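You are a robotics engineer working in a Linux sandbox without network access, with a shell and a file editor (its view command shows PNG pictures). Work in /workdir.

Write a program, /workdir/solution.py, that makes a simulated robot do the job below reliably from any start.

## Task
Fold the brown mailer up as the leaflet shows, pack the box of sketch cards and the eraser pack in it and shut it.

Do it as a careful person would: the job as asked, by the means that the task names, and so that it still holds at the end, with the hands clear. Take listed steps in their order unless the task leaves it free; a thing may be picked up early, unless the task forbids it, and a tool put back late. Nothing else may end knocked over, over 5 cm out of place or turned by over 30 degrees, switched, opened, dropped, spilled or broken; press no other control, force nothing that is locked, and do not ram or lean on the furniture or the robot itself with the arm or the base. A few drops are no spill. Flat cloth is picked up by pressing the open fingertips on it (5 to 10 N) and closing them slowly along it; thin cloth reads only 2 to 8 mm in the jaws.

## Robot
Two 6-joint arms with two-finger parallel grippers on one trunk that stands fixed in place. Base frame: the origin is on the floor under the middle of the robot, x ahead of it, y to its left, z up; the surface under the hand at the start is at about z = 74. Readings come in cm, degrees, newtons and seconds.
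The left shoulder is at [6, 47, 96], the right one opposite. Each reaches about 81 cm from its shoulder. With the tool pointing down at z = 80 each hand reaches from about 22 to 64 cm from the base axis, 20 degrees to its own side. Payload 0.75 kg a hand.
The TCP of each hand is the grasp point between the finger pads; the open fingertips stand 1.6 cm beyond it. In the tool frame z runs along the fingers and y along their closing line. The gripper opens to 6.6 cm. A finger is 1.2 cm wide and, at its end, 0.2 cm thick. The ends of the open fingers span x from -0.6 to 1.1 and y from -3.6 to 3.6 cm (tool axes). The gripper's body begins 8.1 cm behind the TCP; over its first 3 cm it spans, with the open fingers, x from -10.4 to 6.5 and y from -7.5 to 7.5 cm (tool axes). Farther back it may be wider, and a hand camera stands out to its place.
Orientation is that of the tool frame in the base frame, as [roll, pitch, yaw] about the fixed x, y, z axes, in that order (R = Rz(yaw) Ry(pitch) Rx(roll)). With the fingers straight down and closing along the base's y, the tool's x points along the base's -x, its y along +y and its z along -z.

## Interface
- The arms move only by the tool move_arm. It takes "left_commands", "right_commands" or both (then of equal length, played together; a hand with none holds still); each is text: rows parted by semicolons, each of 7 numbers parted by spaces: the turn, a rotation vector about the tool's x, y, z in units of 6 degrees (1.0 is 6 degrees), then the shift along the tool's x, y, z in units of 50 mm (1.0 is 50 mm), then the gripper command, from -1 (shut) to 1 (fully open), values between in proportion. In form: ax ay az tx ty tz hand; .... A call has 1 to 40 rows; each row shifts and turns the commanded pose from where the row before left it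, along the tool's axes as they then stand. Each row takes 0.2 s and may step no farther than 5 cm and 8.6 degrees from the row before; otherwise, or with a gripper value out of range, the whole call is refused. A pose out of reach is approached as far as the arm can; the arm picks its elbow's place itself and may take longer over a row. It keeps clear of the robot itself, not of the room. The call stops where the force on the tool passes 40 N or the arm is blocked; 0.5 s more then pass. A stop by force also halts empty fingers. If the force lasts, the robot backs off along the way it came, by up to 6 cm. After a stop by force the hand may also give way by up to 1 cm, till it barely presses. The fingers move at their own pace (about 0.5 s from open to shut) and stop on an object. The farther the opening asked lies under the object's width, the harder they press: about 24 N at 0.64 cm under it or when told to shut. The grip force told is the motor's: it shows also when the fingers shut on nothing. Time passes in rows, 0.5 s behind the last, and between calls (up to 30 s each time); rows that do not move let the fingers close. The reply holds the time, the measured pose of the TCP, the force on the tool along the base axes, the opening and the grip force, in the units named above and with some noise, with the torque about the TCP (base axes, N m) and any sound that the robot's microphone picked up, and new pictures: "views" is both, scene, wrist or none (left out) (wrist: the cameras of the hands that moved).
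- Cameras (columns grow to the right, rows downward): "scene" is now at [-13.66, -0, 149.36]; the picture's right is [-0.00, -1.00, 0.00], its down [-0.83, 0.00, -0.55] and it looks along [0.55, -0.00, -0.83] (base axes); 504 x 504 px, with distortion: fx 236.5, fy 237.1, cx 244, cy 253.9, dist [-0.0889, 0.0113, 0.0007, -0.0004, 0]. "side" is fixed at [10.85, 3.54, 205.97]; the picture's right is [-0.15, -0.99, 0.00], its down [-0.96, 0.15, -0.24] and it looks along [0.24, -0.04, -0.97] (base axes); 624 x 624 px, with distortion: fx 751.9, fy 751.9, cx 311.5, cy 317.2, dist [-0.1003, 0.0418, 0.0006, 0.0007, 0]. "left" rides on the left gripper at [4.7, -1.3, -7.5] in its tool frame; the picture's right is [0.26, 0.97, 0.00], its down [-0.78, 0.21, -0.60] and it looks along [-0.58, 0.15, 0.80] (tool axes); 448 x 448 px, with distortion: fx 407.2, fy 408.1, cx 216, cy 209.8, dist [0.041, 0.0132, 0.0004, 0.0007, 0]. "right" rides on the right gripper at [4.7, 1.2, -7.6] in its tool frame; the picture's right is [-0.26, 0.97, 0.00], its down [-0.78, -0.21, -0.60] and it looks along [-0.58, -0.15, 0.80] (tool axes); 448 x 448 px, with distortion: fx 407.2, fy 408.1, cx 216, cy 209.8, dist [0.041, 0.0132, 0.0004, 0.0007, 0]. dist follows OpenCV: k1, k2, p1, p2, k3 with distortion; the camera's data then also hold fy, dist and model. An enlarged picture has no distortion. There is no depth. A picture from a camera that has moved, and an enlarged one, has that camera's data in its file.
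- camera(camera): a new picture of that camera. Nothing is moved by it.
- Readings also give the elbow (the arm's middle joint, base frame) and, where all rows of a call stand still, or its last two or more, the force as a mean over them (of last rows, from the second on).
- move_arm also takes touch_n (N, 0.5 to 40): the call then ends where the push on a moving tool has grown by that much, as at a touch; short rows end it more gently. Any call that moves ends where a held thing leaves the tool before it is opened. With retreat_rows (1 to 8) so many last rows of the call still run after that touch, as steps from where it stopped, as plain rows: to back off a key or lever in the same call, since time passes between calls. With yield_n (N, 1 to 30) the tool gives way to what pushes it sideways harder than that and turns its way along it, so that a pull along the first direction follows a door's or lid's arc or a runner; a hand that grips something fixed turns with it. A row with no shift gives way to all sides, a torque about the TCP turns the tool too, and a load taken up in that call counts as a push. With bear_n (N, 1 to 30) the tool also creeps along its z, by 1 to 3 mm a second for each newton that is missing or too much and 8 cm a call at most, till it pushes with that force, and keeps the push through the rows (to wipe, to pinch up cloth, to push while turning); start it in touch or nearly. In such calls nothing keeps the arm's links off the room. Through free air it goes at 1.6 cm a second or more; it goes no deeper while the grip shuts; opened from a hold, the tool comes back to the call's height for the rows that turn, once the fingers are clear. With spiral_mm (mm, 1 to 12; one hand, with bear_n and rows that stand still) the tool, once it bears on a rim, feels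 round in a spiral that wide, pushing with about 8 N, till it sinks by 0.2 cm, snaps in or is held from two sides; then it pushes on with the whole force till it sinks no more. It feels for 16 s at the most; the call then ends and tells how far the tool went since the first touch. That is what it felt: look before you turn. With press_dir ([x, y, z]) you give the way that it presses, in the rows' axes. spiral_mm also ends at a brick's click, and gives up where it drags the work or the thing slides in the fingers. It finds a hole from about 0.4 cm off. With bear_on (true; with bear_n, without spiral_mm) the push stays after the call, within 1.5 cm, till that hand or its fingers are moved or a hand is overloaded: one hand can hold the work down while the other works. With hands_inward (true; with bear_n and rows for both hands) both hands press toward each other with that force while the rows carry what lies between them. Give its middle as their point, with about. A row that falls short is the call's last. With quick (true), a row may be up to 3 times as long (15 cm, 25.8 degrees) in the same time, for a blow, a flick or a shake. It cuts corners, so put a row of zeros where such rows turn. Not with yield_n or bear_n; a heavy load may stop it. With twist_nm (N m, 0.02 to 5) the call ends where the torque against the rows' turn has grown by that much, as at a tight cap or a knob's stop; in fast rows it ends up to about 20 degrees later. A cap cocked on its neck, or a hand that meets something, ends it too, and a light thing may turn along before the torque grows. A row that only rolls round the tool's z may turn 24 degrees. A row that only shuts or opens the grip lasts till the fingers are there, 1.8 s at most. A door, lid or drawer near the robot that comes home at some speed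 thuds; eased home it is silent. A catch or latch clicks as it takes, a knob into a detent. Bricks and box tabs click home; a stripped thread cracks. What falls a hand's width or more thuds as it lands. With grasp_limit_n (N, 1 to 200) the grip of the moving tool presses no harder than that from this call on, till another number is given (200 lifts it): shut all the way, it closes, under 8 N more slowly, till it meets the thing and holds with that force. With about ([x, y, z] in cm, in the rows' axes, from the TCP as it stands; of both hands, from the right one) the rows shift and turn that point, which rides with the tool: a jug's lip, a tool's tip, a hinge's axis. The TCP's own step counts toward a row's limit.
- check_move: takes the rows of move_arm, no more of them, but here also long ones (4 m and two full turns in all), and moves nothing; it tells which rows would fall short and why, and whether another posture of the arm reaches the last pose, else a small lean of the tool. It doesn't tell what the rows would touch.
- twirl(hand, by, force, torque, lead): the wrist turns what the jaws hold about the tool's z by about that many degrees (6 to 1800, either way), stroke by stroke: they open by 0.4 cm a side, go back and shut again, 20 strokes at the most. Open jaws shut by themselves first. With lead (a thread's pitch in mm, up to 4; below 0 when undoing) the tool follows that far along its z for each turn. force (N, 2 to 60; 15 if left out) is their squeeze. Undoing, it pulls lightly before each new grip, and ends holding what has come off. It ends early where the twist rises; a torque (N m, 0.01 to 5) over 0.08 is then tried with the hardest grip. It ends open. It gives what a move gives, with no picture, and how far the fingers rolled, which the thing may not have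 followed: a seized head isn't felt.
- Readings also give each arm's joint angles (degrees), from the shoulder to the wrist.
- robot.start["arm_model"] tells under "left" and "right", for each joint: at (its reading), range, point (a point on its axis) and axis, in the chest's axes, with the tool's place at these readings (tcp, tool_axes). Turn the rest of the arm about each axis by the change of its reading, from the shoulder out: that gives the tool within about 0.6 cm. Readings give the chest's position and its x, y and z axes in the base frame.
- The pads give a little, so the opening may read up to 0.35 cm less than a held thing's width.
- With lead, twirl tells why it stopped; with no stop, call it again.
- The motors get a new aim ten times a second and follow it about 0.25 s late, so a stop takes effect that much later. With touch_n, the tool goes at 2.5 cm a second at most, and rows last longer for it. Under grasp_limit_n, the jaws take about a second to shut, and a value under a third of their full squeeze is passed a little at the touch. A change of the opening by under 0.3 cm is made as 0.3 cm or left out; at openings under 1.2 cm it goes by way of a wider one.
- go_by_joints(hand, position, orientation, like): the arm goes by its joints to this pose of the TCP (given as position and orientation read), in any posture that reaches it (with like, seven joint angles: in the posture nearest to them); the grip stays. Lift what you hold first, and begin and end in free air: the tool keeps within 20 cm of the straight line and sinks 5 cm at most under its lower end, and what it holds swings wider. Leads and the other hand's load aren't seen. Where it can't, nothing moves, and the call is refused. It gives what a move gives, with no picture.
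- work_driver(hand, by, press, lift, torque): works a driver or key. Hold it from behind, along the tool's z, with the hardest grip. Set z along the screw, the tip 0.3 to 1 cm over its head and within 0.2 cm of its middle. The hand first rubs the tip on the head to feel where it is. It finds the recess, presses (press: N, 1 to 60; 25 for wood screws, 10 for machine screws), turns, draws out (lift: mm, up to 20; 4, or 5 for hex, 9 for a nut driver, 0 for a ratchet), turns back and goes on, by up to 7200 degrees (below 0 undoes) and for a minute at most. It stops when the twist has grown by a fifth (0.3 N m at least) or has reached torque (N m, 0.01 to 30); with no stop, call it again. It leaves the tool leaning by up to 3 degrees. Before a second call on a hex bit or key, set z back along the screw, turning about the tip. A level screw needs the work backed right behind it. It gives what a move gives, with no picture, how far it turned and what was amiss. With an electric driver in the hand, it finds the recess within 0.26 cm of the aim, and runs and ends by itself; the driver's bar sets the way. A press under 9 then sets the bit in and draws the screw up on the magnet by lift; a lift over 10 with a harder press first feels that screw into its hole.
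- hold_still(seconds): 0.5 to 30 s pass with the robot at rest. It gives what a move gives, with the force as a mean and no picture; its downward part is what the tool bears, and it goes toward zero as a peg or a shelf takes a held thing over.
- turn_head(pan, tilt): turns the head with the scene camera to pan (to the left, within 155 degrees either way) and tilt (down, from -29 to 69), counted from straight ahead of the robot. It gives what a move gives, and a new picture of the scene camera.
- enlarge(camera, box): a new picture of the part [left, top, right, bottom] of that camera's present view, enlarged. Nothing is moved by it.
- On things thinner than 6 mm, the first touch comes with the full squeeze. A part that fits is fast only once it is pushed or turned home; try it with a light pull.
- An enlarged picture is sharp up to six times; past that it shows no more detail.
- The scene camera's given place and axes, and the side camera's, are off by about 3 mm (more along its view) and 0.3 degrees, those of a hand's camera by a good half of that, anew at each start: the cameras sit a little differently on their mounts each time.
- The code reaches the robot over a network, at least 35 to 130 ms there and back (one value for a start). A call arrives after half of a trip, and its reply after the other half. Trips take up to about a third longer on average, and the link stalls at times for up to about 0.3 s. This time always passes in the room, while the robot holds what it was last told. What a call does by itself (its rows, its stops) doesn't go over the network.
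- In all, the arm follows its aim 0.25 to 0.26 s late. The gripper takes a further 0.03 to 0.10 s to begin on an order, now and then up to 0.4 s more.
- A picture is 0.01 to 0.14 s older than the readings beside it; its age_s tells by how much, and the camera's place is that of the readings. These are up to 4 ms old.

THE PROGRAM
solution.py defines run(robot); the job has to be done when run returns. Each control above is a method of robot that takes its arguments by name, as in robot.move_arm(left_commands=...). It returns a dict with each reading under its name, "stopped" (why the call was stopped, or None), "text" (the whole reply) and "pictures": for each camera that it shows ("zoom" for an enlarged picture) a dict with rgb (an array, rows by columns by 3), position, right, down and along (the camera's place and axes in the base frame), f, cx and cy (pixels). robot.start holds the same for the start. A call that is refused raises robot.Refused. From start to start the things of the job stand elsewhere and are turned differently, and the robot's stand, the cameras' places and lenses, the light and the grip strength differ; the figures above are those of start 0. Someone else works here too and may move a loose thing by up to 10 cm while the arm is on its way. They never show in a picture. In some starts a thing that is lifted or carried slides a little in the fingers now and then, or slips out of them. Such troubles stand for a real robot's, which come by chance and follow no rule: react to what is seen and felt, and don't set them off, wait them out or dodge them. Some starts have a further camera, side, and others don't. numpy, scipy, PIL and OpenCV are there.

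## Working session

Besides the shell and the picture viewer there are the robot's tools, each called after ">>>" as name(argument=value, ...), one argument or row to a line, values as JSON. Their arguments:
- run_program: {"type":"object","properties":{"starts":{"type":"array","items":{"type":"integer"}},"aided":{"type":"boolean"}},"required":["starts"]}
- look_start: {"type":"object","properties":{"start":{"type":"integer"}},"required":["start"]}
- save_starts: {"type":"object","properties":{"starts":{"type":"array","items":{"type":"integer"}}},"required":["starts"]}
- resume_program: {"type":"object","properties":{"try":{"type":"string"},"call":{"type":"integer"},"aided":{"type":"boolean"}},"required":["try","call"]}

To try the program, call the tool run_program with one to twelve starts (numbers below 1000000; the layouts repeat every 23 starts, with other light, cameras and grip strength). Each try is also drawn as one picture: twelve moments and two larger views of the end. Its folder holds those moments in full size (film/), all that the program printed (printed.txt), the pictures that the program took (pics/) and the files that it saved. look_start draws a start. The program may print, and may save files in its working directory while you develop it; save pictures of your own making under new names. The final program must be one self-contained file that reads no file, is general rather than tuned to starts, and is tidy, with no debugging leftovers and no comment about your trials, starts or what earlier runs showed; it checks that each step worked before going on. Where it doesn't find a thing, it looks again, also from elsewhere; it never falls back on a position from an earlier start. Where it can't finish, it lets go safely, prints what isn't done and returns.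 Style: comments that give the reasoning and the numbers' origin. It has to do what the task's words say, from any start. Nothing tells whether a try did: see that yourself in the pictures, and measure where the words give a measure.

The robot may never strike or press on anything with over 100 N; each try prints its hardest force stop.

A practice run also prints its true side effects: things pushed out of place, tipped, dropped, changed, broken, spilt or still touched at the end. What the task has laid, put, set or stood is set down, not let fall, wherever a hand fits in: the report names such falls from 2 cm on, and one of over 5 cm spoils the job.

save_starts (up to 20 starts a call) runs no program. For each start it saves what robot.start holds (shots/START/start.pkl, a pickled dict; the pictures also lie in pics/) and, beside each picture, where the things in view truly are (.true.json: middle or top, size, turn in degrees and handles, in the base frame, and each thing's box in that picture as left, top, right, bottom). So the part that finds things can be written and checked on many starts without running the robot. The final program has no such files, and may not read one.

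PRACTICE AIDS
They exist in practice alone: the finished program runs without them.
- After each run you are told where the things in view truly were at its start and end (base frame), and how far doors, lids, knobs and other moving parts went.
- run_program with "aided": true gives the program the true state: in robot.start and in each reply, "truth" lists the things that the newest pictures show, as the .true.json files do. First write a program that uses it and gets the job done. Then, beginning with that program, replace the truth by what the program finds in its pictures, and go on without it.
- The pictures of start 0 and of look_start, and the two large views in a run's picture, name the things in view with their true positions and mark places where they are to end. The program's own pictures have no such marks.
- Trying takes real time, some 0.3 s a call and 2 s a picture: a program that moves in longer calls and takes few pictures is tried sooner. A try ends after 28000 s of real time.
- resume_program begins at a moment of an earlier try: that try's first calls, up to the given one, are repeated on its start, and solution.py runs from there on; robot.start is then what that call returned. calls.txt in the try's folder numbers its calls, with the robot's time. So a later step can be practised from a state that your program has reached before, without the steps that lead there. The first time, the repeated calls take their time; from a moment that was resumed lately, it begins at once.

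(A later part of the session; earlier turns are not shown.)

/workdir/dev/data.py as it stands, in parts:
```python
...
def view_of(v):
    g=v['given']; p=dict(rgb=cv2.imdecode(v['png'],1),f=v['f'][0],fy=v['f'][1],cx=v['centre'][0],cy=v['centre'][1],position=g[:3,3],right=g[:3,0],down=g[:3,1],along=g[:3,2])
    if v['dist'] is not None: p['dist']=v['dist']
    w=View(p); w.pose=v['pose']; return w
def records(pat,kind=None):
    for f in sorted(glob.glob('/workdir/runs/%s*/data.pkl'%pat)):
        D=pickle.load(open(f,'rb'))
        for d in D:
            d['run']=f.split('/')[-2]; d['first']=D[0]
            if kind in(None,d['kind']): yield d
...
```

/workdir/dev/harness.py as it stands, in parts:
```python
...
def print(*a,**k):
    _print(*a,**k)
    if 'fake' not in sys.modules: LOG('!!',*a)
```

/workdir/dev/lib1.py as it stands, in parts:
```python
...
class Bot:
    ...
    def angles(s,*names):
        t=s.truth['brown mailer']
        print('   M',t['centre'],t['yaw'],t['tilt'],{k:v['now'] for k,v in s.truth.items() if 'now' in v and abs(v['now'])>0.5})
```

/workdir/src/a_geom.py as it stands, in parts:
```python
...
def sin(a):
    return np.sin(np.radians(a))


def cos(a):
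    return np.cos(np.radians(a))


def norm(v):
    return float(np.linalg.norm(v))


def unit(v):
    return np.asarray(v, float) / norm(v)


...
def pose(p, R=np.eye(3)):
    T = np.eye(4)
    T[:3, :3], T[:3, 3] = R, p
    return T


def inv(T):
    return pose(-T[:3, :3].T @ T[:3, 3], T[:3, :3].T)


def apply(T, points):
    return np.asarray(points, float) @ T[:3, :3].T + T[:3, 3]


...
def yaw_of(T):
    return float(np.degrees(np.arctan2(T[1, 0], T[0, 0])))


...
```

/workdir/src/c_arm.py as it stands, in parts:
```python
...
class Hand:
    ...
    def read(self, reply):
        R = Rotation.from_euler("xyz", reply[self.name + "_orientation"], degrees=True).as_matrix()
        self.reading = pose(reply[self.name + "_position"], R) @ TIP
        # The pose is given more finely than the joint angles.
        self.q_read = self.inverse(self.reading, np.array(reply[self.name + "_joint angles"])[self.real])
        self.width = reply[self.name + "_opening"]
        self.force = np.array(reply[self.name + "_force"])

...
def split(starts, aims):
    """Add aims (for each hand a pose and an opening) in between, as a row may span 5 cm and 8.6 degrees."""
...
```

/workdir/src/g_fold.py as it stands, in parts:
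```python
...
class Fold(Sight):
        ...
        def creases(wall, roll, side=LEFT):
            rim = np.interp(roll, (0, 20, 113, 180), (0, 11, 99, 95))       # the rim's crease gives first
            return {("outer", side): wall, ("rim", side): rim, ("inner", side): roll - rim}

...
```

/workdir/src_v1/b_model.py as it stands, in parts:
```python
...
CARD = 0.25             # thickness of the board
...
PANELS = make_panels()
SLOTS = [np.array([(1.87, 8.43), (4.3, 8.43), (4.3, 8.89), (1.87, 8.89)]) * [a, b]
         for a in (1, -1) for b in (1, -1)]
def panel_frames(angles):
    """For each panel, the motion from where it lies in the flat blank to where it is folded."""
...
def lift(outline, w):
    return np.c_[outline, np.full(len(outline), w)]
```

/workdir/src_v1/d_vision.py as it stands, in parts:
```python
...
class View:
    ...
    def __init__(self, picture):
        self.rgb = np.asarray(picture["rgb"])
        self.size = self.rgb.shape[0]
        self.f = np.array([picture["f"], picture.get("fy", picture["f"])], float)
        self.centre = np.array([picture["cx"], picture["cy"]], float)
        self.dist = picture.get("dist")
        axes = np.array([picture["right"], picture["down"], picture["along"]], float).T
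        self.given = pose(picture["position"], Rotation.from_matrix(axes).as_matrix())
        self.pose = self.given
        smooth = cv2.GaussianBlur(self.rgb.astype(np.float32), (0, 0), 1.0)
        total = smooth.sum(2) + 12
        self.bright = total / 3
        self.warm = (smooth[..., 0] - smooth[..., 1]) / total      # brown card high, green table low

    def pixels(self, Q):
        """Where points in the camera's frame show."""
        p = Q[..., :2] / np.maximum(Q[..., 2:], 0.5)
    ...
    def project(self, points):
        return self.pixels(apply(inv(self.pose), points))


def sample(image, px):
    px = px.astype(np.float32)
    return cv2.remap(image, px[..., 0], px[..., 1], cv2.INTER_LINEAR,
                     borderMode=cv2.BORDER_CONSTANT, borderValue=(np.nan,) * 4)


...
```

```bash
cd /workdir; cat dev/harness.py dev/mk.sh dev/data.py dev/log.sh dev/show.py dev/mont.py dev/layouts.py
```

```text
# ---- development harness
import pickle, glob, os, copy, traceback
np.set_printoptions(precision=2, suppress=True, linewidth=200)
TN={'front wall':'front','back wall':'back','lid':'lid'}
for _s in SIDES:
    for _a,_b in (('outer wall','outer'),('wall top','rim'),('inner wall','inner'),('front ear','front ear'),('back ear','back ear'),('lid wing','wing')): TN[NAME[_s]+' '+_a]=(_b,_s)
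def short(n): return n if isinstance(n,str) else ''.join(w[0] for w in n[0].split()).upper()+{'outer':'u','rim':'m','inner':'n','wing':'g'}.get(n[0],'')+'LR'[n[1]<0].lower()
class Tap:
    def __init__(s,robot,n=0):
        s._r=robot; s.start=robot.start; s.Refused=robot.Refused; s.n=n; s.truth={}; s.fresh={}; s.t=0; s.note(robot.start)
    def note(s,r):
        s.t=r.get('t',s.t)
        for t in r.get('truth') or []:
            n=t['name'].replace('brown mailer ',''); n=TN.get(n,'tuck' if 'tuck' in n else n); s.truth[n]=t; s.fresh[n]=s.n
        if r.get('stopped') or 'heard' in r.get('text',''): LOG('   keys',[k for k in r if not k.startswith(('left_','right_'))])
        if 'text' in r:
            for l in r['text'].split('\n'):
                if l and not l.startswith(('left_','right_','left joints','right joints','t:','chest','head','picture')) and 'it has an f' not in l and 'stops so far' not in l and 'truth' not in l: LOG('   >>',l[:200])
    def __getattr__(s,name):
        def f(**k):
            s.n+=1; r=getattr(s._r,name)(**k); s.note(r); return r
        return f
_LOGF=[None]; _print=print
def LOG(*a):
    if _LOGF[0] is None: _LOGF[0]=open('log.txt','w')
    _print(*a,file=_LOGF[0],flush=True)
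def true_M(job):
    t=job.robot.truth['brown mailer']; return flat_pose(t['centre'][0],t['centre'][1],74.,t['yaw']+90)
def true_angles(job): return {k:v['now'] for k,v in job.robot.truth.items() if 'now' in v}
def T(job,label='',cam='scene',half=20):
    if cam=='scene': job.zoom(apply(job.M,[2,0,3]),half)
    elif cam=='side':
        c=View(job.side_pic); Q=apply(inv(c.given),apply(job.M,[2,0,3])); x,y=c.pixels(Q); d=half/Q[2]*c.f[0]
        job.robot.enlarge(camera='side',box=[int(x-d),int(y-d),int(x+d),int(y+d)])
    elif cam: job.robot.camera(camera=cam)
    R=job.robot; t=R.truth.get('brown mailer')
    if t: LOG('T#%d'%R.n,label,t['centre'],t['yaw']+90,'tilt',t['tilt'],' '.join('%s=%.0f%s'%(short(k),v['now'],'' if R.fresh[k]==R.n else '?') for k,v in sorted(R.truth.items(),key=lambda kv:str(kv[0])) if 'now' in v and abs(v['now'])>.5))
def S(job,*sides):
    for s in sides:
        h=job.arms[s]; Mi=inv(job.M)
        LOG('  #%d'%job.robot.n,NAME[s][0],'at',(Mi@h.now)[:3,3],'lag',Mi[:3,:3]@h.lag,'F',Mi[:3,:3]@h.force,'o',h.width,'w%d'%h.q_read[4])
def save(job,name):
    r=job.robot; job.robot=job.arms.robot=None
    pickle.dump((to_plain(job.__dict__),r.n,r.truth),open('state_%s.pkl'%name,'wb')); job.robot=job.arms.robot=r
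    LOG('saved',name,'call',r.n,'t',r.t)
def to_plain(o):
    if isinstance(o,dict): return {k:to_plain(v) for k,v in o.items()}
    if isinstance(o,(list,tuple)): return type(o)(to_plain(v) for v in o)
    if type(o).__name__ in globals() and hasattr(o,'__dict__'): return {'__cls__':type(o).__name__,'d':to_plain(o.__dict__)}
    return o
def from_plain(o):
    if isinstance(o,dict):
        if '__cls__' in o:
            x=object.__new__(globals()[o['__cls__']]); x.__dict__=from_plain(o['d']); return x
        return {k:from_plain(v) for k,v in o.items()}
    if isinstance(o,(list,tuple)): return type(o)(from_plain(v) for v in o)
    return o
def load(robot,cls,run,name):
    d,n,truth=pickle.load(open(glob.glob('/workdir/runs/%s*/state_%s.pkl'%(run,name))[0],'rb'))
    job=object.__new__(cls); job.__dict__=from_plain(d); job.robot=job.arms.robot=Tap(robot,n)
    job.arms.__dict__.setdefault('carrying',False); job.arms.__dict__.setdefault('clicks',0)
    for k,v in truth.items(): job.robot.truth.setdefault(k,v); job.robot.fresh.setdefault(k,0)
    return job
def fresh(robot,cls):
    job=cls(Tap(robot)); return job
T_=T
def noted(job,angles): return lambda f:f
def Q(job,s,label=''):
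    h=job.arms[s]; LOG('  q',label,h.q_read.astype(int),'err',h.q_goal-h.q_read,'way',h.way.round(0).astype(int),'lag',h.lag,'F',h.force)
def truth_pose(job):
    R=job.robot; A=[];B=[]; F=panel_frames(true_angles(job))
    for k,t in R.truth.items():
        if 'pivot' in t and R.fresh[k]==R.n and k in PANELS and (PANELS[k].parent=='floor' or k[0] in('rim','inner') and abs(R.truth.get(('outer',k[1]),{}).get('now',99))<5):
            A.append(apply(F[PANELS[k].parent],PANELS[k].hinge)[:2]); B.append(t['pivot'][:2])
    t=R.truth['brown mailer']; A=np.array(A+[[0,0]]); B=np.array(B+[t['centre'][:2]])
    f=lambda x:np.r_[(A@turn(Z,x[2])[:2,:2].T+x[:2]-B).ravel()/.04,(x[2]-t['yaw']-90)/.3]
    return least_squares(f,[*t['centre'][:2],t['yaw']+90],loss='soft_l1').x
def sync(job,label='',off=(-.67,0,-.45)):
    T(job,label); x=truth_pose(job)+off; job.M=flat_pose(x[0],x[1],74,x[2]); job.angles=true_angles(job)
def true_item(job,name,off=(-.67,0)):
    t=job.robot.truth[name]; return flat_pose(t['centre'][0]+off[0],t['centre'][1]+off[1],74,t['yaw'])

# ---- automatic log of the moves
import sys
JOB=[None]; WATCH=set()
_move=Arms.move
def logged_move(self,paths,grip=None,push=None,**k):
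    fr=sys._getframe(1); names=[]
    while fr and len(names)<2:
        if fr.f_code.co_name not in('<lambda>','step','until','logged_move'): names.append((fr.f_code.co_name,fr.f_lineno))
        fr=fr.f_back
    job=JOB[0]
    try: return _move(self,paths,grip,push,**k)
    finally:
        if job is not None and not getattr(job,'dry',0):
            Mi=inv(job.M) if job.M is not None else np.eye(4); o=''
            for s in SIDES:
                if s in paths or s in (grip or {}) or s in (push or {}):
                    h=self[s]; f=lambda v,d:' '.join('%.*f'%(d,x) for x in v)
                    o+=' | %s %s lag %s F %s o%.2f'%(NAME[s][0],f((Mi@h.now)[:3,3],1),f(Mi[:3,:3]@h.lag,1),f(Mi[:3,:3]@h.force,0),h.width)
            LOG('  #%d %s:%d<%s%s'%(job.robot.n,*names[0],names[1][0],o))
            if names[0][0] in WATCH or names[1][0] in WATCH and names[0][0] not in('leave','come'): T(job,'')
Arms.move=logged_move
DATA=[]
def keep(job,kind,views,**more):
    """a record for working on the vision offline"""
    R=job.robot; DATA.append(dict(kind=kind,n=R.n,views=[dict(png=cv2.imencode('.png',v.rgb)[1],f=v.f,centre=v.centre,dist=v.dist,given=v.given,pose=v.pose) for v in views],
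        hands=[(h.now,h.opening) for h in job.arms.hands.values()],truth=copy.deepcopy(R.truth),fresh=dict(R.fresh),D=job.D,head_fix=job.head_fix,**more))
    pickle.dump(DATA,open('data.pkl','wb'))
TRUE_NAME={RIGHT:'box of sketch cards',LEFT:'eraser pack'}
def aided_M(job):
    x=truth_pose(job); return job.D@flat_pose(x[0],x[1],74,x[2])
def aided_item(job,item):
    t=job.robot.truth[TRUE_NAME[item.side]]; return job.D@flat_pose(t['centre'][0],t['centre'][1],t['foot_top_z'][0],t['yaw'])
def refresh(job,creases):
    R=job.robot; n0=R.n
    for name in creases:
        if R.fresh.get(name,0)<n0:
            F=panel_frames(true_angles(job))[name]; job.zoom(apply(job.M@F,lift(PANELS[name].outline,0).mean(0)),5)
class Aided:
    def calibrate(self):
        self.zoom([38,0,74],30); x=truth_pose(self); super().calibrate()
        self.D=self.M@inv(flat_pose(x[0],x[1],74,x[2])); LOG('D',self.D[:3,3],yaw_of(self.D),'M',self.M[:3,3],yaw_of(self.M),'true',x)
        for s in SIDES: LOG('offsets',self.arms[s].offsets)
    def free_width(self):
        y=super().free_width(); LOG('free width',y); return y
    def look(self,creases=()):
        prior=dict(M0=self.M,angles0=dict(self.angles),creases=list(creases))
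        views=[self.zoom([42,0,TABLE],42)]
        P=np.vstack([apply(self.M@F,lift(PANELS[n].outline,0)) for n,F in panel_frames(self.angles).items()]); px=self.head.project(P)
        c=P.mean(0); Q=apply(inv(self.head.given),c); lo,hi=px.min(0),px.max(0); mid=(lo+hi)/2; d=max(42,(hi-lo).max()/2+9)
        v=View(self.robot.enlarge(camera='scene',box=[int(x) for x in (*(mid-d),*(mid+d))])['pictures']['zoom']); v.pose=v.given@self.head_fix; views.append(v)
        T(self,'look',cam=None); self.M=aided_M(self); refresh(self,creases); self.angles.update({k:a for k,a in true_angles(self).items() if k in self.angles})
        keep(self,'look',views,M=self.M,angles=dict(self.angles),**prior)
    def find(self,item):
        views=[self.zoom([42,0,TABLE],42)]; views.append(self.zoom(aided_item(self,item)[:3,3],14)); A=aided_item(self,item); t=self.robot.truth[TRUE_NAME[item.side]]
        LOG('find',item.name,A[:3,3],'%.0f'%yaw_of(A),'tilt',t['tilt'],'fresh',self.robot.fresh[TRUE_NAME[item.side]]==self.robot.n)
        keep(self,'find',views,side=item.side,A=A,M=self.M,angles=dict(self.angles)); return A
def play_stages(job,first=0,last=99):
    JOB[0]=job
    for k,stage in list(enumerate(job.stages()))[first:last+1]:
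        LOG('==== stage',k)
        try: stage()
        except Trouble as e: print('NOT DONE:',e); LOG('NOT DONE:',e); return
        save(job,'s%d'%k)
    print('all done, t=%.0f'%job.robot.t)

def print(*a,**k):
    _print(*a,**k)
    if 'fake' not in sys.modules: LOG('!!',*a)
#!/bin/bash
# build a development solution.py from src/*, the harness and the experiment on stdin
cd /workdir; cat src/[a-y]_*.py dev/harness.py - > solution.py; python3 -m py_compile solution.py; rm -rf __pycache__
import sys,glob,pickle,time; sys.path.insert(0,'/workdir/dev'); import fake,numpy as np,cv2
G=fake.source(); globals().update({k:v for k,v in G.items() if k[0]!='_' and k!='print'})
def view_of(v):
    g=v['given']; p=dict(rgb=cv2.imdecode(v['png'],1),f=v['f'][0],fy=v['f'][1],cx=v['centre'][0],cy=v['centre'][1],position=g[:3,3],right=g[:3,0],down=g[:3,1],along=g[:3,2])
    if v['dist'] is not None: p['dist']=v['dist']
    w=View(p); w.pose=v['pose']; return w
def records(pat,kind=None):
    for f in sorted(glob.glob('/workdir/runs/%s*/data.pkl'%pat)):
        D=pickle.load(open(f,'rb'))
        for d in D:
            d['run']=f.split('/')[-2]; d['first']=D[0]
            if kind in(None,d['kind']): yield d
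def gam(im): return (255*(np.clip(im,0,255)/255)**.75).astype(np.uint8)
def sheet(ims,cols,size=None):
    ims=[cv2.resize(i,(size,size),interpolation=cv2.INTER_AREA) if size else i for i in ims]
    while len(ims)%cols: ims.append(0*ims[0])
    cv2.imwrite('/workdir/pics/m.png',np.vstack([np.hstack(ims[k:k+cols]) for k in range(0,len(ims),cols)])[...,::-1])
#!/bin/bash
cd /workdir; n=$(ls runs | tail -1 | cut -c1-3); for d in runs/${1:-$n}_*; do echo "== $d"; cat $d/log.txt 2>/dev/null; done; date +%H:%M
#!/usr/bin/env python3
"""show.py run cols size idx:view ... -> pics/m.png from data.pkl"""
import sys,glob,pickle,cv2,numpy as np
ims=[]; cols=int(sys.argv[1]); size=int(sys.argv[2]); D={}
for a in sys.argv[3:]:
    run,k,v=a.split(':')
    if run not in D: D[run]=pickle.load(open(glob.glob('/workdir/runs/%s*/data.pkl'%run)[0],'rb'))
    d=D[run][int(k)] if k[0]!='#' else min(D[run],key=lambda d:abs(d['n']-int(k[1:])))
    im=cv2.imdecode(d['views'][int(v)]['png'],1); im=cv2.resize(im,(size,size),interpolation=cv2.INTER_AREA if size<len(im) else cv2.INTER_CUBIC)
    im=(255*(im/255)**.75).astype(np.uint8); cv2.putText(im,a+' #%d'%d['n'],(3,14),0,.5,(255,255,0),1); ims.append(im)
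while len(ims)%cols: ims.append(0*ims[0])
cv2.imwrite('/workdir/pics/m.png',np.vstack([np.hstack(ims[k:k+cols]) for k in range(0,len(ims),cols)])[...,::-1])
#!/usr/bin/env python3
"""mont.py run cols size name-patterns... -> pics/m.png"""
import sys,glob,os
from PIL import Image, ImageDraw, ImageEnhance
import numpy as np
run=sys.argv[1]
if run=='last': run=sorted(glob.glob('/workdir/runs/*'))[-1]
elif not os.path.isdir(run): run=sorted(glob.glob('/workdir/runs/'+run+'*'))[-1]
cols=int(sys.argv[2]); size=int(sys.argv[3])
fs=[]
for p in sys.argv[4:]:
    fs+=sorted(glob.glob(f'{run}/pics/{p}*.png'))+sorted(glob.glob(f'{run}/{p}*.png'))+sorted(glob.glob(f'{run}/{p}*.jpg'))
gam=float(os.environ.get('GAM',0.75))
n=len(fs); rows=(n+cols-1)//cols
o=Image.new('RGB',(cols*size,rows*size))
for k,f in enumerate(fs):
    im=Image.open(f).convert('RGB'); s=size/max(im.size); im=im.resize((int(im.size[0]*s),int(im.size[1]*s)),Image.LANCZOS)
    im=Image.fromarray((255*(np.asarray(im)/255.)**gam).astype(np.uint8))
    ImageDraw.Draw(im).text((3,3),os.path.basename(f)[:-4],fill=(255,255,0))
    o.paste(im,((k%cols)*size,(k//cols)*size))
o.save(os.environ.get('OUT','/workdir/pics/m.png')); print(run,n,o.size)
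LAY=[((31.8,-3.1,-107),(51.7,-25.3,31),(53.6,14.7,-160)),((39.2,-14.4,-89),(54.5,-30.6,164),(55.5,4.5,-156)),((36.1,1.2,-97),(46.7,-21,114),(49.8,29,160)),((33.2,-1.1,-122),(35.2,-29.3,-79),(54.3,23.3,-133)),((35.9,-5.5,-121),(50.4,-34.3,160),(63.7,12.1,114)),((37.5,9.1,-109),(52.5,-27.2,132),(61.3,29.7,168)),((33.8,-2,-107),(48.8,-25,-50),(29.8,25.6,105)),((32.3,4,-87),(35.5,-26.8,113),(50,33.9,5)),((34,1.2,-102),(45.2,-25.2,77),(51.1,20.3,-157)),((31.5,-7.1,-78),(50.6,-29.5,93),(54,19.8,-167)),((31.1,2.7,-88),(44,-31.3,-50),(53.5,23.2,83)),((36.6,-5.9,-82),(54.8,-19.6,155),(55.1,31.8,-24))]
```

```bash
cd /workdir; nproc; cat dev/fake.py; cat > /tmp/l.py <<'EOF'
exec(open('/workdir/dev/data.py').read())
def sh(n): return n if isinstance(n,str) else ''.join(w[0] for w in n[0].split()).upper()+{'outer':'u','rim':'m','inner':'n','wing':'g'}.get(n[0],'')+'LR'[n[1]<0].lower()
for k,d in enumerate(records('05','look')):
    if not (d['run'].startswith('054_start3') or d['run'].startswith('055')): continue
    dm=inv(d['M0'])@d['M']
    print(k,d['run'],d['n'],'M %.1f %.1f %.0f'%(*d['M'][:2,3],yaw_of(d['M'])),'d %.1f %.1f %.1f'%(*dm[:2,3],yaw_of(dm)),' '.join('%s %.0f>%.0f'%(sh(n),d['angles0'][n],d['angles'][n]) for n in d['angles'] if abs(d['angles'][n]-d['angles0'][n])>2.5))
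print(k)
EOF
python3 /tmp/l.py
```

```text
2
"""Offline stand-in: ideal kinematics, joint limits, clearances, drawings."""
import sys,glob,pickle,numpy as np,cv2
from scipy.spatial import ConvexHull, cKDTree
def _box(x,y,z): return np.array([[a,b,c] for a in x for b in y for c in z],float)
def _finger(sg):
    P=[]
    for z,x0,x1,y0,y1 in ((0,-.6,.6,0,.2),(-5.3,-2.25,1.95,.42,2.4),(-6.6,-2.85,2.6,.55,2.6),(-9,-2.1,1.9,.55,2.6)):
        P+=list(_box((x0,x1),(sg*y0,sg*y1),(z,)))
    return np.array(P)
def _hull(P):
    h=ConvexHull(P); S=[]
    for s in h.simplices:
        a,b,c=P[s]; n=int(max(np.linalg.norm(a-b),np.linalg.norm(a-c),np.linalg.norm(b-c))/.7)+1
        S+=[a+(b-a)*i/n+(c-a)*k/n for i in range(n+1) for k in range(n+1-i)]
    S=np.array(S); S=S[np.unique(np.round(S/.35).astype(int),axis=0,return_index=True)[1]]
    return dict(P=P,eq=h.equations,S=np.vstack([S,P]),tri=h.simplices)
PARTS={'f+':_hull(_finger(1)),'f-':_hull(_finger(-1)),'rail':_hull(np.vstack([_box((-1.9,1.9),(-7.5,7.5),(-8.9,-11.7)),_box((-3.9,2.9),(-2.2,2.2),(-10.2,-12))])),
 'd405':_hull(np.array([[x,y,z] for z,x in ((-11.2,-10.5),(-13.7,-11.7),(-15.6,-7.3),(-15,-3.8),(-13,-3.8),(-12.6,-6.5)) for y in (-2.2,2.2)])),
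 'cam':_hull(np.array([[x,y,z] for z,x in ((-8.6,5.4),(-9.8,6.4),(-11,4.7),(-9.8,3.8)) for y in (-2.4,2.4)])),
 'wrist':_hull(np.array([[3.8*np.cos(a),3.8*np.sin(a),z] for a in np.arange(8)*np.pi/4 for z in (-12,-24)]))}
def part_poses(T,o):
    out={}
    for n in PARTS:
        D=np.eye(4); D[1,3]={'f+':o/2,'f-':-o/2}.get(n,0); out[n]=T@D
    return out
def _ap(T,P): return P@T[:3,:3].T+T[:3,3]
def sd(n,T,W):
    Q=(W-T[:3,3])@T[:3,:3]; e=PARTS[n]['eq']; return (Q@e[:,:3].T+e[:,3]).max(1)
def hand_hand(Ta,oa,Tb,ob):
    A,B=part_poses(Ta,oa),part_poses(Tb,ob); best=(99,)
    for a in A:
        W=_ap(A[a],PARTS[a]['S'][::2])
        for b in B:
            if np.linalg.norm(W.mean(0)-_ap(B[b],PARTS[b]['P']).mean(0))>20: continue
            d=sd(b,B[b],W).min()
            if d<best[0]: best=(round(float(d),1),a,b)
    return best
def hand_room(T,o):
    best=(99,); fb=99
    for a,P in part_poses(T,o).items():
        W=_ap(P,PARTS[a]['S'])
        pl=np.maximum(W[:,0]-18.3,W[:,2]-82.2).min()
        if pl<best[0]: best=(round(float(pl),1),a,'plate')
        t=W[:,2].min()-74
        if a[0]!='f' and t<best[0]: best=(round(float(t),1),a,'table')
    return best
_PS={}
def panel_samples(G,name):
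    if name not in _PS:
        o=G['PANELS'][name].outline; lo,hi=o.min(0),o.max(0)
        P=[(u,v) for u in np.arange(lo[0],hi[0],.4) for v in np.arange(lo[1],hi[1],.4) if cv2.pointPolygonTest(o.astype(np.float32),(float(u),float(v)),False)>=0]
        for a,b in zip(o,np.roll(o,-1,0)):
            n=int(np.linalg.norm(a-b)/.2)+1; P+=[a+(b-a)*i/n for i in range(n)]
        _PS[name]=np.c_[np.array(P),np.full(len(P),.125)]
    return _PS[name]
def hand_card(G,M,ang,T,o,lim=.6):
    F=G['panel_frames'](ang); out=[]
    PP=part_poses(T,o)
    for n in F:
        W=_ap(M@F[n],panel_samples(G,n))
        for a,P in PP.items():
            d=sd(a,P,W).min()-.125
            if d<lim: out.append((n,a,round(float(d),2)))
    return out
def draw(G,M,ang,hands,views=((0,0),(90,0),(0,89),(35,35)),size=380,half=20,centre=(2,0,7),label=''):
    """views: (azimuth, elevation); azimuth 0 looks from the robot, 90 from the left"""
    F=G['panel_frames'](ang); polys=[]; Mi=np.linalg.inv(M)
    for n,p in G['PANELS'].items():
        polys.append((_ap(F[n],np.c_[p.outline,np.full(len(p.outline),.125)]),(215,170,110),1))
    for k,(T,o) in enumerate(hands):
        for a,P in part_poses(Mi@T,o).items():
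            W=_ap(P,PARTS[a]['P'])
            for t in PARTS[a]['tri']: polys.append((W[t],(110,130,220) if k==0 else (220,110,120),0))
    ims=[]
    for az,el in views:
        az,el=np.radians([az,el]); fw=np.array([np.cos(az)*np.cos(el),-np.sin(az)*np.cos(el),-np.sin(el)]); r=np.array([-np.sin(az),-np.cos(az),0]); dn=np.cross(fw,r)
        im=np.full((size,size,3),245,np.uint8); zb=np.full((size,size),1e9); s=size/2/half; yy,xx=np.mgrid[:size,:size]; edges=[]
        for P,c,e in polys:
            Q=np.c_[(P-centre)@r*s+size/2,(P-centre)@dn*s+size/2,(P-centre)@fw]
            nrm=np.sum(np.cross(Q,np.roll(Q,-1,0)),0); n3=np.sum(np.cross(P,np.roll(P,-1,0)),0); n3/=np.linalg.norm(n3)+1e-9
            if e: edges.append(Q)
            if abs(nrm[2])<1e-3: continue
            m=np.zeros((size,size),np.uint8); cv2.fillPoly(m,[np.round(Q[:,:2]).astype(np.int32)],1); iy,ix=np.nonzero(m)
            z=np.clip(Q[0,2]-(nrm[0]*(ix-Q[0,0])+nrm[1]*(iy-Q[0,1]))/nrm[2],Q[:,2].min(),Q[:,2].max()); ok=z<zb[iy,ix]
            zb[iy[ok],ix[ok]]=z[ok]; im[iy[ok],ix[ok]]=np.array(c)*(.6+.4*abs(n3@[.3,.5,.81]))
        for Q in edges:
            for a,b in zip(Q,np.roll(Q,-1,0)):
                L=a+(b-a)*np.linspace(0,1,int(np.linalg.norm((a-b)[:2]))+2)[:,None]; ix,iy=np.round(L[:,:2]).astype(int).T
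                ok=(ix>=0)&(iy>=0)&(ix<size)&(iy<size); ix,iy,z=ix[ok],iy[ok],L[ok,2]; vis=z<zb[iy,ix]+.4
                im[iy[vis],ix[vis]]=(60,30,0); h=~vis&(np.arange(len(ix))%4==0); im[iy[h],ix[h]]=(120,80,40)
        ims.append(im)
    im=np.hstack(ims); cv2.putText(im,label,(3,14),0,.45,(0,0,0),1); return im
def source():
    G={}
    exec(''.join(open(f).read() for f in sorted(glob.glob('/workdir/src/[a-y]_*.py')))+open('/workdir/dev/harness.py').read(),G); return G
def hands(G):
    st=pickle.load(open('/workdir/shots/2/start.pkl','rb')); return {s:G['Hand'](s,st) for s in (1,-1)}
def reach(G,h,T,via=None):
    """joint angles reached by a straight move from the parked pose"""
    A=via if via is not None else G['pose']([32,h.side*27,100],G['aim'](h.side,10,0,-60)); q=h.inverse(A,h.at)
    for f in np.linspace(0,1,12): q=h.inverse(G['between'](A,T,f),q)
    w=T[:3,3]-21.55*T[:3,2]-[6,h.side*47,96]
    bad=(q<h.limits[:,0]+4).any() or (q>h.limits[:,1]-4).any() or np.linalg.norm(w)>59
    return ('BAD ' if bad else '')+'r=%.1f q=%s'%(np.linalg.norm(w),q.astype(int))
45 054_start3 32 M 33.0 -0.9 -31 d 0.0 0.0 -0.0 
46 054_start3 45 M 33.0 -0.9 -31 d -0.0 -0.0 0.0 
47 054_start3 55 M 34.2 0.2 -5 d 0.2 0.2 -5.2 
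48 054_start3 63 M 34.3 0.4 -2 d 0.3 0.4 -1.5 
49 054_start3 87 M 34.6 0.2 -4 d 0.3 -0.2 -2.0 back 72>75 BEr 0>3
50 054_start3 99 M 35.4 -0.1 0 d -0.1 -0.1 0.5 BEl -15>-19
51 054_start3 107 M 39.0 0.2 0 d -0.5 0.2 0.5 
52 054_start3 131 M 39.1 -0.2 1 d 0.1 -0.3 0.6 back 92>89 FEr 0>3
53 054_start3 144 M 39.3 -0.0 -0 d -0.2 -0.0 -0.5 FEl -15>-19
54 054_start3 163 M 39.5 0.1 -1 d 0.2 0.1 -0.4 front 91>85 BEl 92>-3
55 054_start3 175 M 39.7 0.4 -1 d 0.2 0.3 -0.0 back 90>87
56 054_start3 195 M 39.8 0.3 -0 d 0.1 -0.1 0.4 BEr 92>95
57 054_start3 208 M 39.5 0.3 -0 d -0.3 -0.0 -0.0 front 85>90
58 054_start3 225 M 39.7 0.5 -1 d 0.2 0.2 -0.2 back 85>88 Rml 84>80 Inl 95>99 FEl 92>90 BEl 92>90
59 054_start3 239 M 39.9 0.6 -0 d 0.2 0.1 0.3 
60 054_start3 257 M 40.1 0.4 -0 d 0.2 -0.2 0.3 Rmr 84>80 Inr 95>99 BEr 95>90
61 054_start3 269 M 40.1 0.4 -0 d -0.0 0.0 -0.0 
62 054_start3 284 M 40.1 0.4 -0 d 0.0 0.0 0.0 
63 054_start3 300 M 40.2 0.4 0 d 0.0 -0.0 0.3 
64 054_start3 314 M 48.3 -0.1 -0 d 0.3 -0.1 -0.3 lid 30>0
65 054_start3 329 M 54.3 0.0 -1 d 6.1 0.2 -0.2 lid 0>28 tuck 46>52 Rml 80>87 Inl 99>92 Rmr 80>87 Inr 99>92
66 054_start3 340 M 54.7 0.1 -1 d 0.4 0.1 0.0 tuck 52>58
67 054_start3 349 M 54.7 0.1 -1 d 0.0 0.0 0.0 
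68 054_start3 359 M 54.7 0.1 -1 d 0.0 0.0 0.0 
69 054_start3 368 M 54.7 0.1 -1 d 0.0 0.0 0.0 
70 054_start3 377 M 54.7 0.1 -1 d 0.0 0.0 0.0 
71 054_start3 386 M 54.7 0.1 -1 d 0.0 0.0 0.0 
101 055_start5 32 M 37.2 9.0 -19 d 0.0 -0.0 -0.0 
101
```

```bash
cd /workdir; python3 dev/show.py 3 504 054_start3:#87:1 054_start3:#144:1 054_start3:#208:1 054_start3:#257:1 054_start3:#300:1 054_start3:#329:1
```

```text
(no output)
```

View /workdir/pics/m.png

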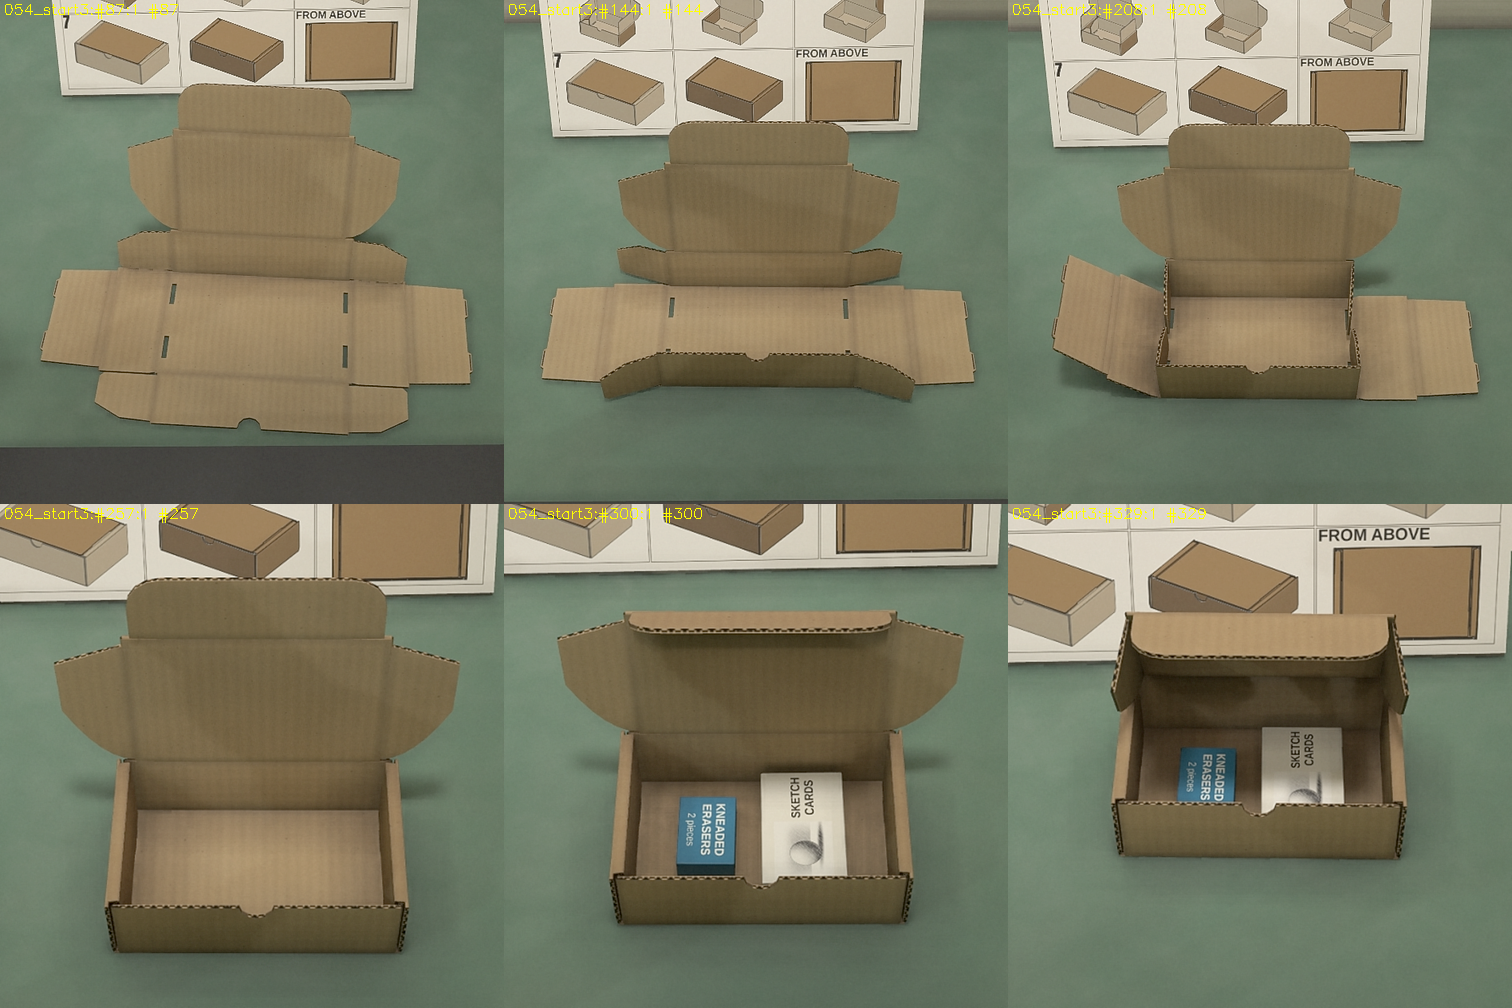

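```bash
cd /workdir; cat > /tmp/m.py <<'EOF'
import cv2,numpy as np,glob
ims=[]
for k in range(12):
    f=glob.glob('shots/%d/pics/*scene.png'%k)[0]
    im=cv2.imread(f)[130:350,110:390]; im=cv2.resize(im,None,fx=1.4,fy=1.4,interpolation=cv2.INTER_CUBIC); cv2.putText(im,str(k),(3,14),0,.5,(0,255,255),1); ims.append(im)
cv2.imwrite('pics/m.png',np.vstack([np.hstack(ims[k:k+4]) for k in (0,4,8)]))
EOF
python3 /tmp/m.py
```

```text
(no output)
```

View /workdir/pics/m.png

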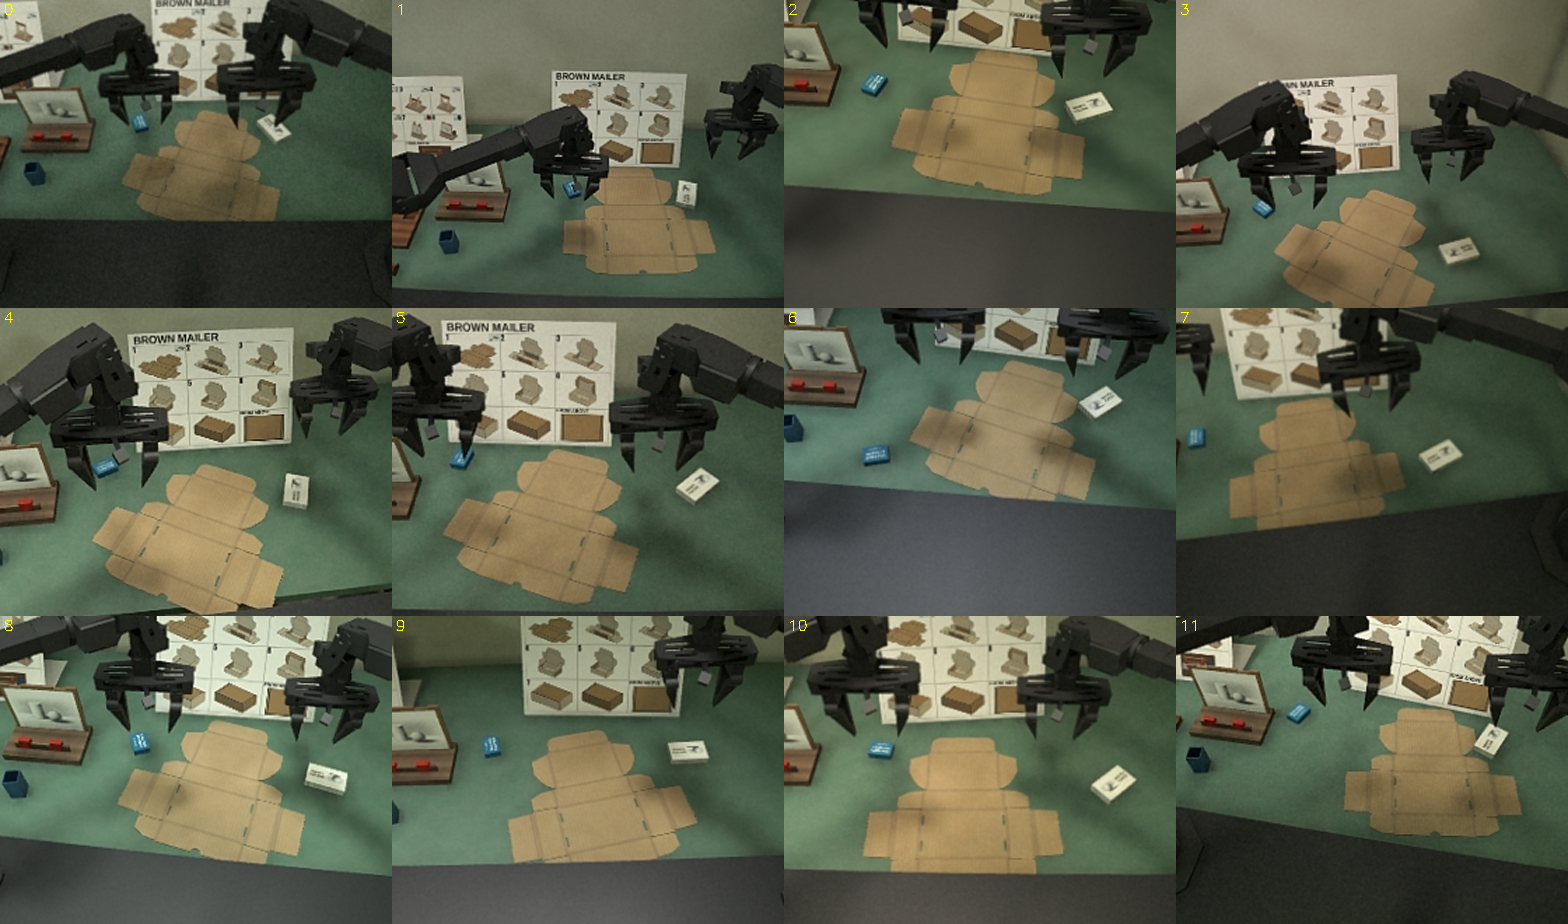

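```bash
cd /workdir; python3 - <<'EOF'
s=open('src/d_vision.py').read()
s=s.replace("""        self.warm = (smooth[..., 0] - smooth[..., 1]) / total      # brown card high, green table low
""","""        self.warm = (smooth[..., 0] - smooth[..., 1]) / total      # brown card high, green table low
        self.cool = (smooth[..., 2] - smooth[..., 1]) / total
        self.brown = self.warm - 0.8 * self.cool        # the same for green, grey and white; blue far lower
""")
open('src/d_vision.py','w').write(s)
EOF
cat > src/d_w_fit.py <<'EOF'
# ---------------------------------------------------------------------------
# Fitting the half folded mailer, and the things to be packed, to a picture
# ---------------------------------------------------------------------------

NAMES = list(PANELS)
CREASES = NAMES[1:]
CHART_SCALE, CHART_SHIFT = 20, np.array([14, 23])


def chart_of_blank():
    """A map of the flat blank that holds each panel's number, and -1 beside them."""
    chart = np.full((46 * CHART_SCALE,) * 2, -1, np.int16)
    for k, outline in [(k, PANELS[name].outline) for k, name in enumerate(NAMES)] + [(-1, slot) for slot in SLOTS]:
        cv2.fillPoly(chart, [np.round((outline + CHART_SHIFT) * CHART_SCALE * 16).astype(np.int32)], k, shift=4)
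    return chart


CHART = chart_of_blank()


def owner(points):
    cell = np.clip((points[..., :2] + CHART_SHIFT) * CHART_SCALE + 0.5, 0, len(CHART) - 1).astype(int)
    return CHART[cell[..., 1], cell[..., 0]]


def mailer_lines():
    """Short pieces of the cut edges (on both faces) and of the creases.

    Each has its panel, its middle, its span, and the normals of the two faces that meet in it.
    """
    pieces = []
    for k, outline in [(k, PANELS[name].outline) for k, name in enumerate(NAMES)] + [(0, slot) for slot in SLOTS]:
        corners = lift(outline, CARD / 2)
        for a, b in zip(corners, np.roll(corners, -1, 0)):
            count = int(np.ceil(norm(b - a) / 0.8))
            for p in a + (b - a) * ((np.arange(count) + 0.5) / count)[:, None]:
                out = np.cross(unit(b - a), Z)
                out = out if owner(p - 0.1 * out) == k else -out
                beyond = owner(p + 0.1 * out)
                if beyond >= 0 and NAMES[beyond] == PANELS[NAMES[k]].parent:
                    pieces.append((k, p, (b - a) / count, Z, -Z, True))
                elif beyond < 0 or PANELS[NAMES[beyond]].parent != NAMES[k]:
                    pieces += [(k, p + face * CARD / 2, (b - a) / count, face, out, False) for face in (Z, -Z)]
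    return [np.array(column) for column in zip(*pieces)]


LINE_PANEL, LINE_MIDDLE, LINE_SPAN, LINE_FACE, LINE_OUT, LINE_IS_CREASE = mailer_lines()


def frames_of(M, angles):
    return M @ np.array(list(panel_frames(angles).values()))


def hidden(frames, eye, points, drawn):
    """Whether one of the drawn panels lies between the eye and each point."""
    R, t = frames[drawn, :3, :3], frames[drawn, None, :3, 3]
    start, way = (points - t) @ R, (eye - points) @ R
    share = (CARD / 2 - start[..., 2]) / (way[..., 2] + 1e-9)
    met = owner(start + share[..., None] * way) == np.flatnonzero(drawn)[:, None]
    return (met & (share * np.linalg.norm(eye - points, axis=1) > 0.3)).any(0)


class Evidence:
    """What a view says about a shape: where it has edges of each direction, and where the shape's colour.

    Scores are in cm of edge and cm^2 of area that agree with the picture.
    """
    TURNS = 12

    def __init__(self, view, colour, distance):
        self.view, self.eye, self.scale = view, view.pose[:3, 3], view.f[0] / distance
        self.colour = cv2.resize(colour.astype(np.float32), None, fx=0.5, fy=0.5, interpolation=cv2.INTER_AREA)
        slopes = [(cv2.Sobel(image, cv2.CV_32F, 1, 0) / 8, cv2.Sobel(image, cv2.CV_32F, 0, 1) / 8)
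                  for image in (np.log(view.bright + 10), 3 * view.brown)]
        self.sharp = []
        for a in np.arange(self.TURNS) * 180 / self.TURNS:
            across = np.sqrt(sum((gx * np.float32(sin(a)) - gy * np.float32(cos(a))) ** 2 for gx, gy in slopes))
            self.sharp.append(across / (across + E0) - S0)
        self.soften(0.5)

    def soften(self, pixels):
        self.edges = np.vstack([cv2.GaussianBlur(image, (0, 0), pixels) for image in self.sharp])

    def lines(self, middles, spans, weights=1.0):
        px = self.view.project(middles)
        along = self.view.project(middles + spans) - px
        sheet = np.round(np.arctan2(along[:, 1], along[:, 0]) / np.pi * self.TURNS) % self.TURNS
        shown = ((px > 0) & (px < self.view.size - 1)).all(1)
        strength = np.nan_to_num(sample(self.edges, (px + np.outer(sheet, [0, self.view.size]))[None])[0])
        return float((strength * shown * weights * np.hypot(*along.T)).sum()) / self.scale

    def area(self, outlines):
        mask = np.zeros(self.colour.shape, np.uint8)
        for px in outlines:
            cv2.fillPoly(mask, [np.round(np.clip(px - 0.5, -5e3, 5e3) * 8).astype(np.int32)], 1, shift=4)
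        return float(self.colour[mask > 0].sum()) * 4 / self.scale ** 2


E0, S0, WC, WA = 0.05, 0.3, 1.0, 1.0


def mailer_score(evidence, M, angles, without=()):
    frames, drawn = frames_of(M, angles), np.array([name not in without for name in NAMES])
    R, t = frames[LINE_PANEL, :3, :3], frames[LINE_PANEL, :3, 3]
    middles, spans = np.einsum("nij,nj->ni", R, LINE_MIDDLE) + t, np.einsum("nij,nj->ni", R, LINE_SPAN)
    sight = np.einsum("nij,ni->nj", R, evidence.eye - middles)
    bends = np.abs([angles.get(name, 0) for name in NAMES])
    weights = np.where(LINE_IS_CREASE, WC * np.clip(bends[LINE_PANEL] / 60, 0, 1), 1) * drawn[LINE_PANEL]
    shown = (weights > 0.2) & (((sight * LINE_FACE).sum(1) > 0) | ((sight * LINE_OUT).sum(1) > 0))
    shown[shown] = ~hidden(frames, evidence.eye, middles[shown], drawn)
    outlines = [evidence.view.project(apply(F, lift(PANELS[name].outline, CARD / 2)))
                for F, name in zip(frames, NAMES) if name not in without]
    return evidence.lines(middles[shown], spans[shown], weights[shown]) + WA * evidence.area(outlines)


def climb(score, x, strides, rounds):
    """Change one number at a time for as long as the score rises; each round halves the strides."""
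    x, best = np.array(x, float), score(x)
    for share in 0.5 ** np.arange(rounds):
        for _ in range(6):
            before = best
            for stride in np.diag(strides)[np.flatnonzero(strides)] * share:
                for way in (stride, -stride):
                    reached = best
                    for _ in range(12):
                        tried = score(x + way)
                        if tried <= best:
                            break
                        x, best = x + way, tried
                    if best > reached:
                        break
            if best < before + 0.3:
                break
    return x, best
EOF
cat > /tmp/t1.py <<'EOF'
exec(open('/workdir/dev/data.py').read())
R=[d for d in records('05','look')]
print(len(LINE_PANEL))
def levels(d):
    v=view_of(d['first']['views'][0]); M=d['first']['M']
    c=sample(v.brown,v.project(apply(M,[[u,w,0] for u in range(-4,20,2) for w in range(-6,7,2)]))[None])
    lo=sample(v.brown,v.project(np.array([[x,y,74.] for x in range(26,58,2) for y in range(-45,30,3)]))[None])
    return float(np.nanpercentile(lo,30)),float(np.nanmedian(c))
def colour(v,lv):
    lo,hi=lv; return np.clip((v.brown-lo-.6*(hi-lo))/(hi-lo)*5,-1,1)*(v.bright>22)
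ims=[]
for k in (49,53,57,60,63,65):
    d=R[k]; v=view_of(d['views'][1]); lv=levels(d); print(lv)
    t=time.time(); E=Evidence(v,colour(v,lv),norm(d['M'][:3,3]-v.pose[:3,3])); t1=time.time()
    for i in range(50): s=mailer_score(E,d['M'],d['angles'])
    print(t1-t,(time.time()-t1)/50,s)
    c=colour(v,lv); e=np.max(E.sharp,0)+.3
    ims.append(np.clip(np.dstack([e*255,e*255,(c+1)*90]),0,255).astype(np.uint8))
sheet(ims,3)
EOF
python3 /tmp/t1.py
```

```text
907
(-0.003468432230874896, 0.1535981297492981)
0.04113960266113281 0.0014638280868530273 1092.6872829043982
(-0.003468432230874896, 0.1535981297492981)
0.03078174591064453 0.0014191198348999024 871.8732984235997
(-0.003468432230874896, 0.1535981297492981)
0.01327967643737793 0.0014464807510375976 861.8809940562132
(-0.003468432230874896, 0.1535981297492981)
0.017696142196655273 0.0014647817611694335 601.6976958776803
(-0.003468432230874896, 0.1535981297492981)
0.011173486709594727 0.0015509223937988281 411.33734996110053
(-0.003468432230874896, 0.1535981297492981)
0.010500669479370117 0.001598682403564453 322.95821909323945
```

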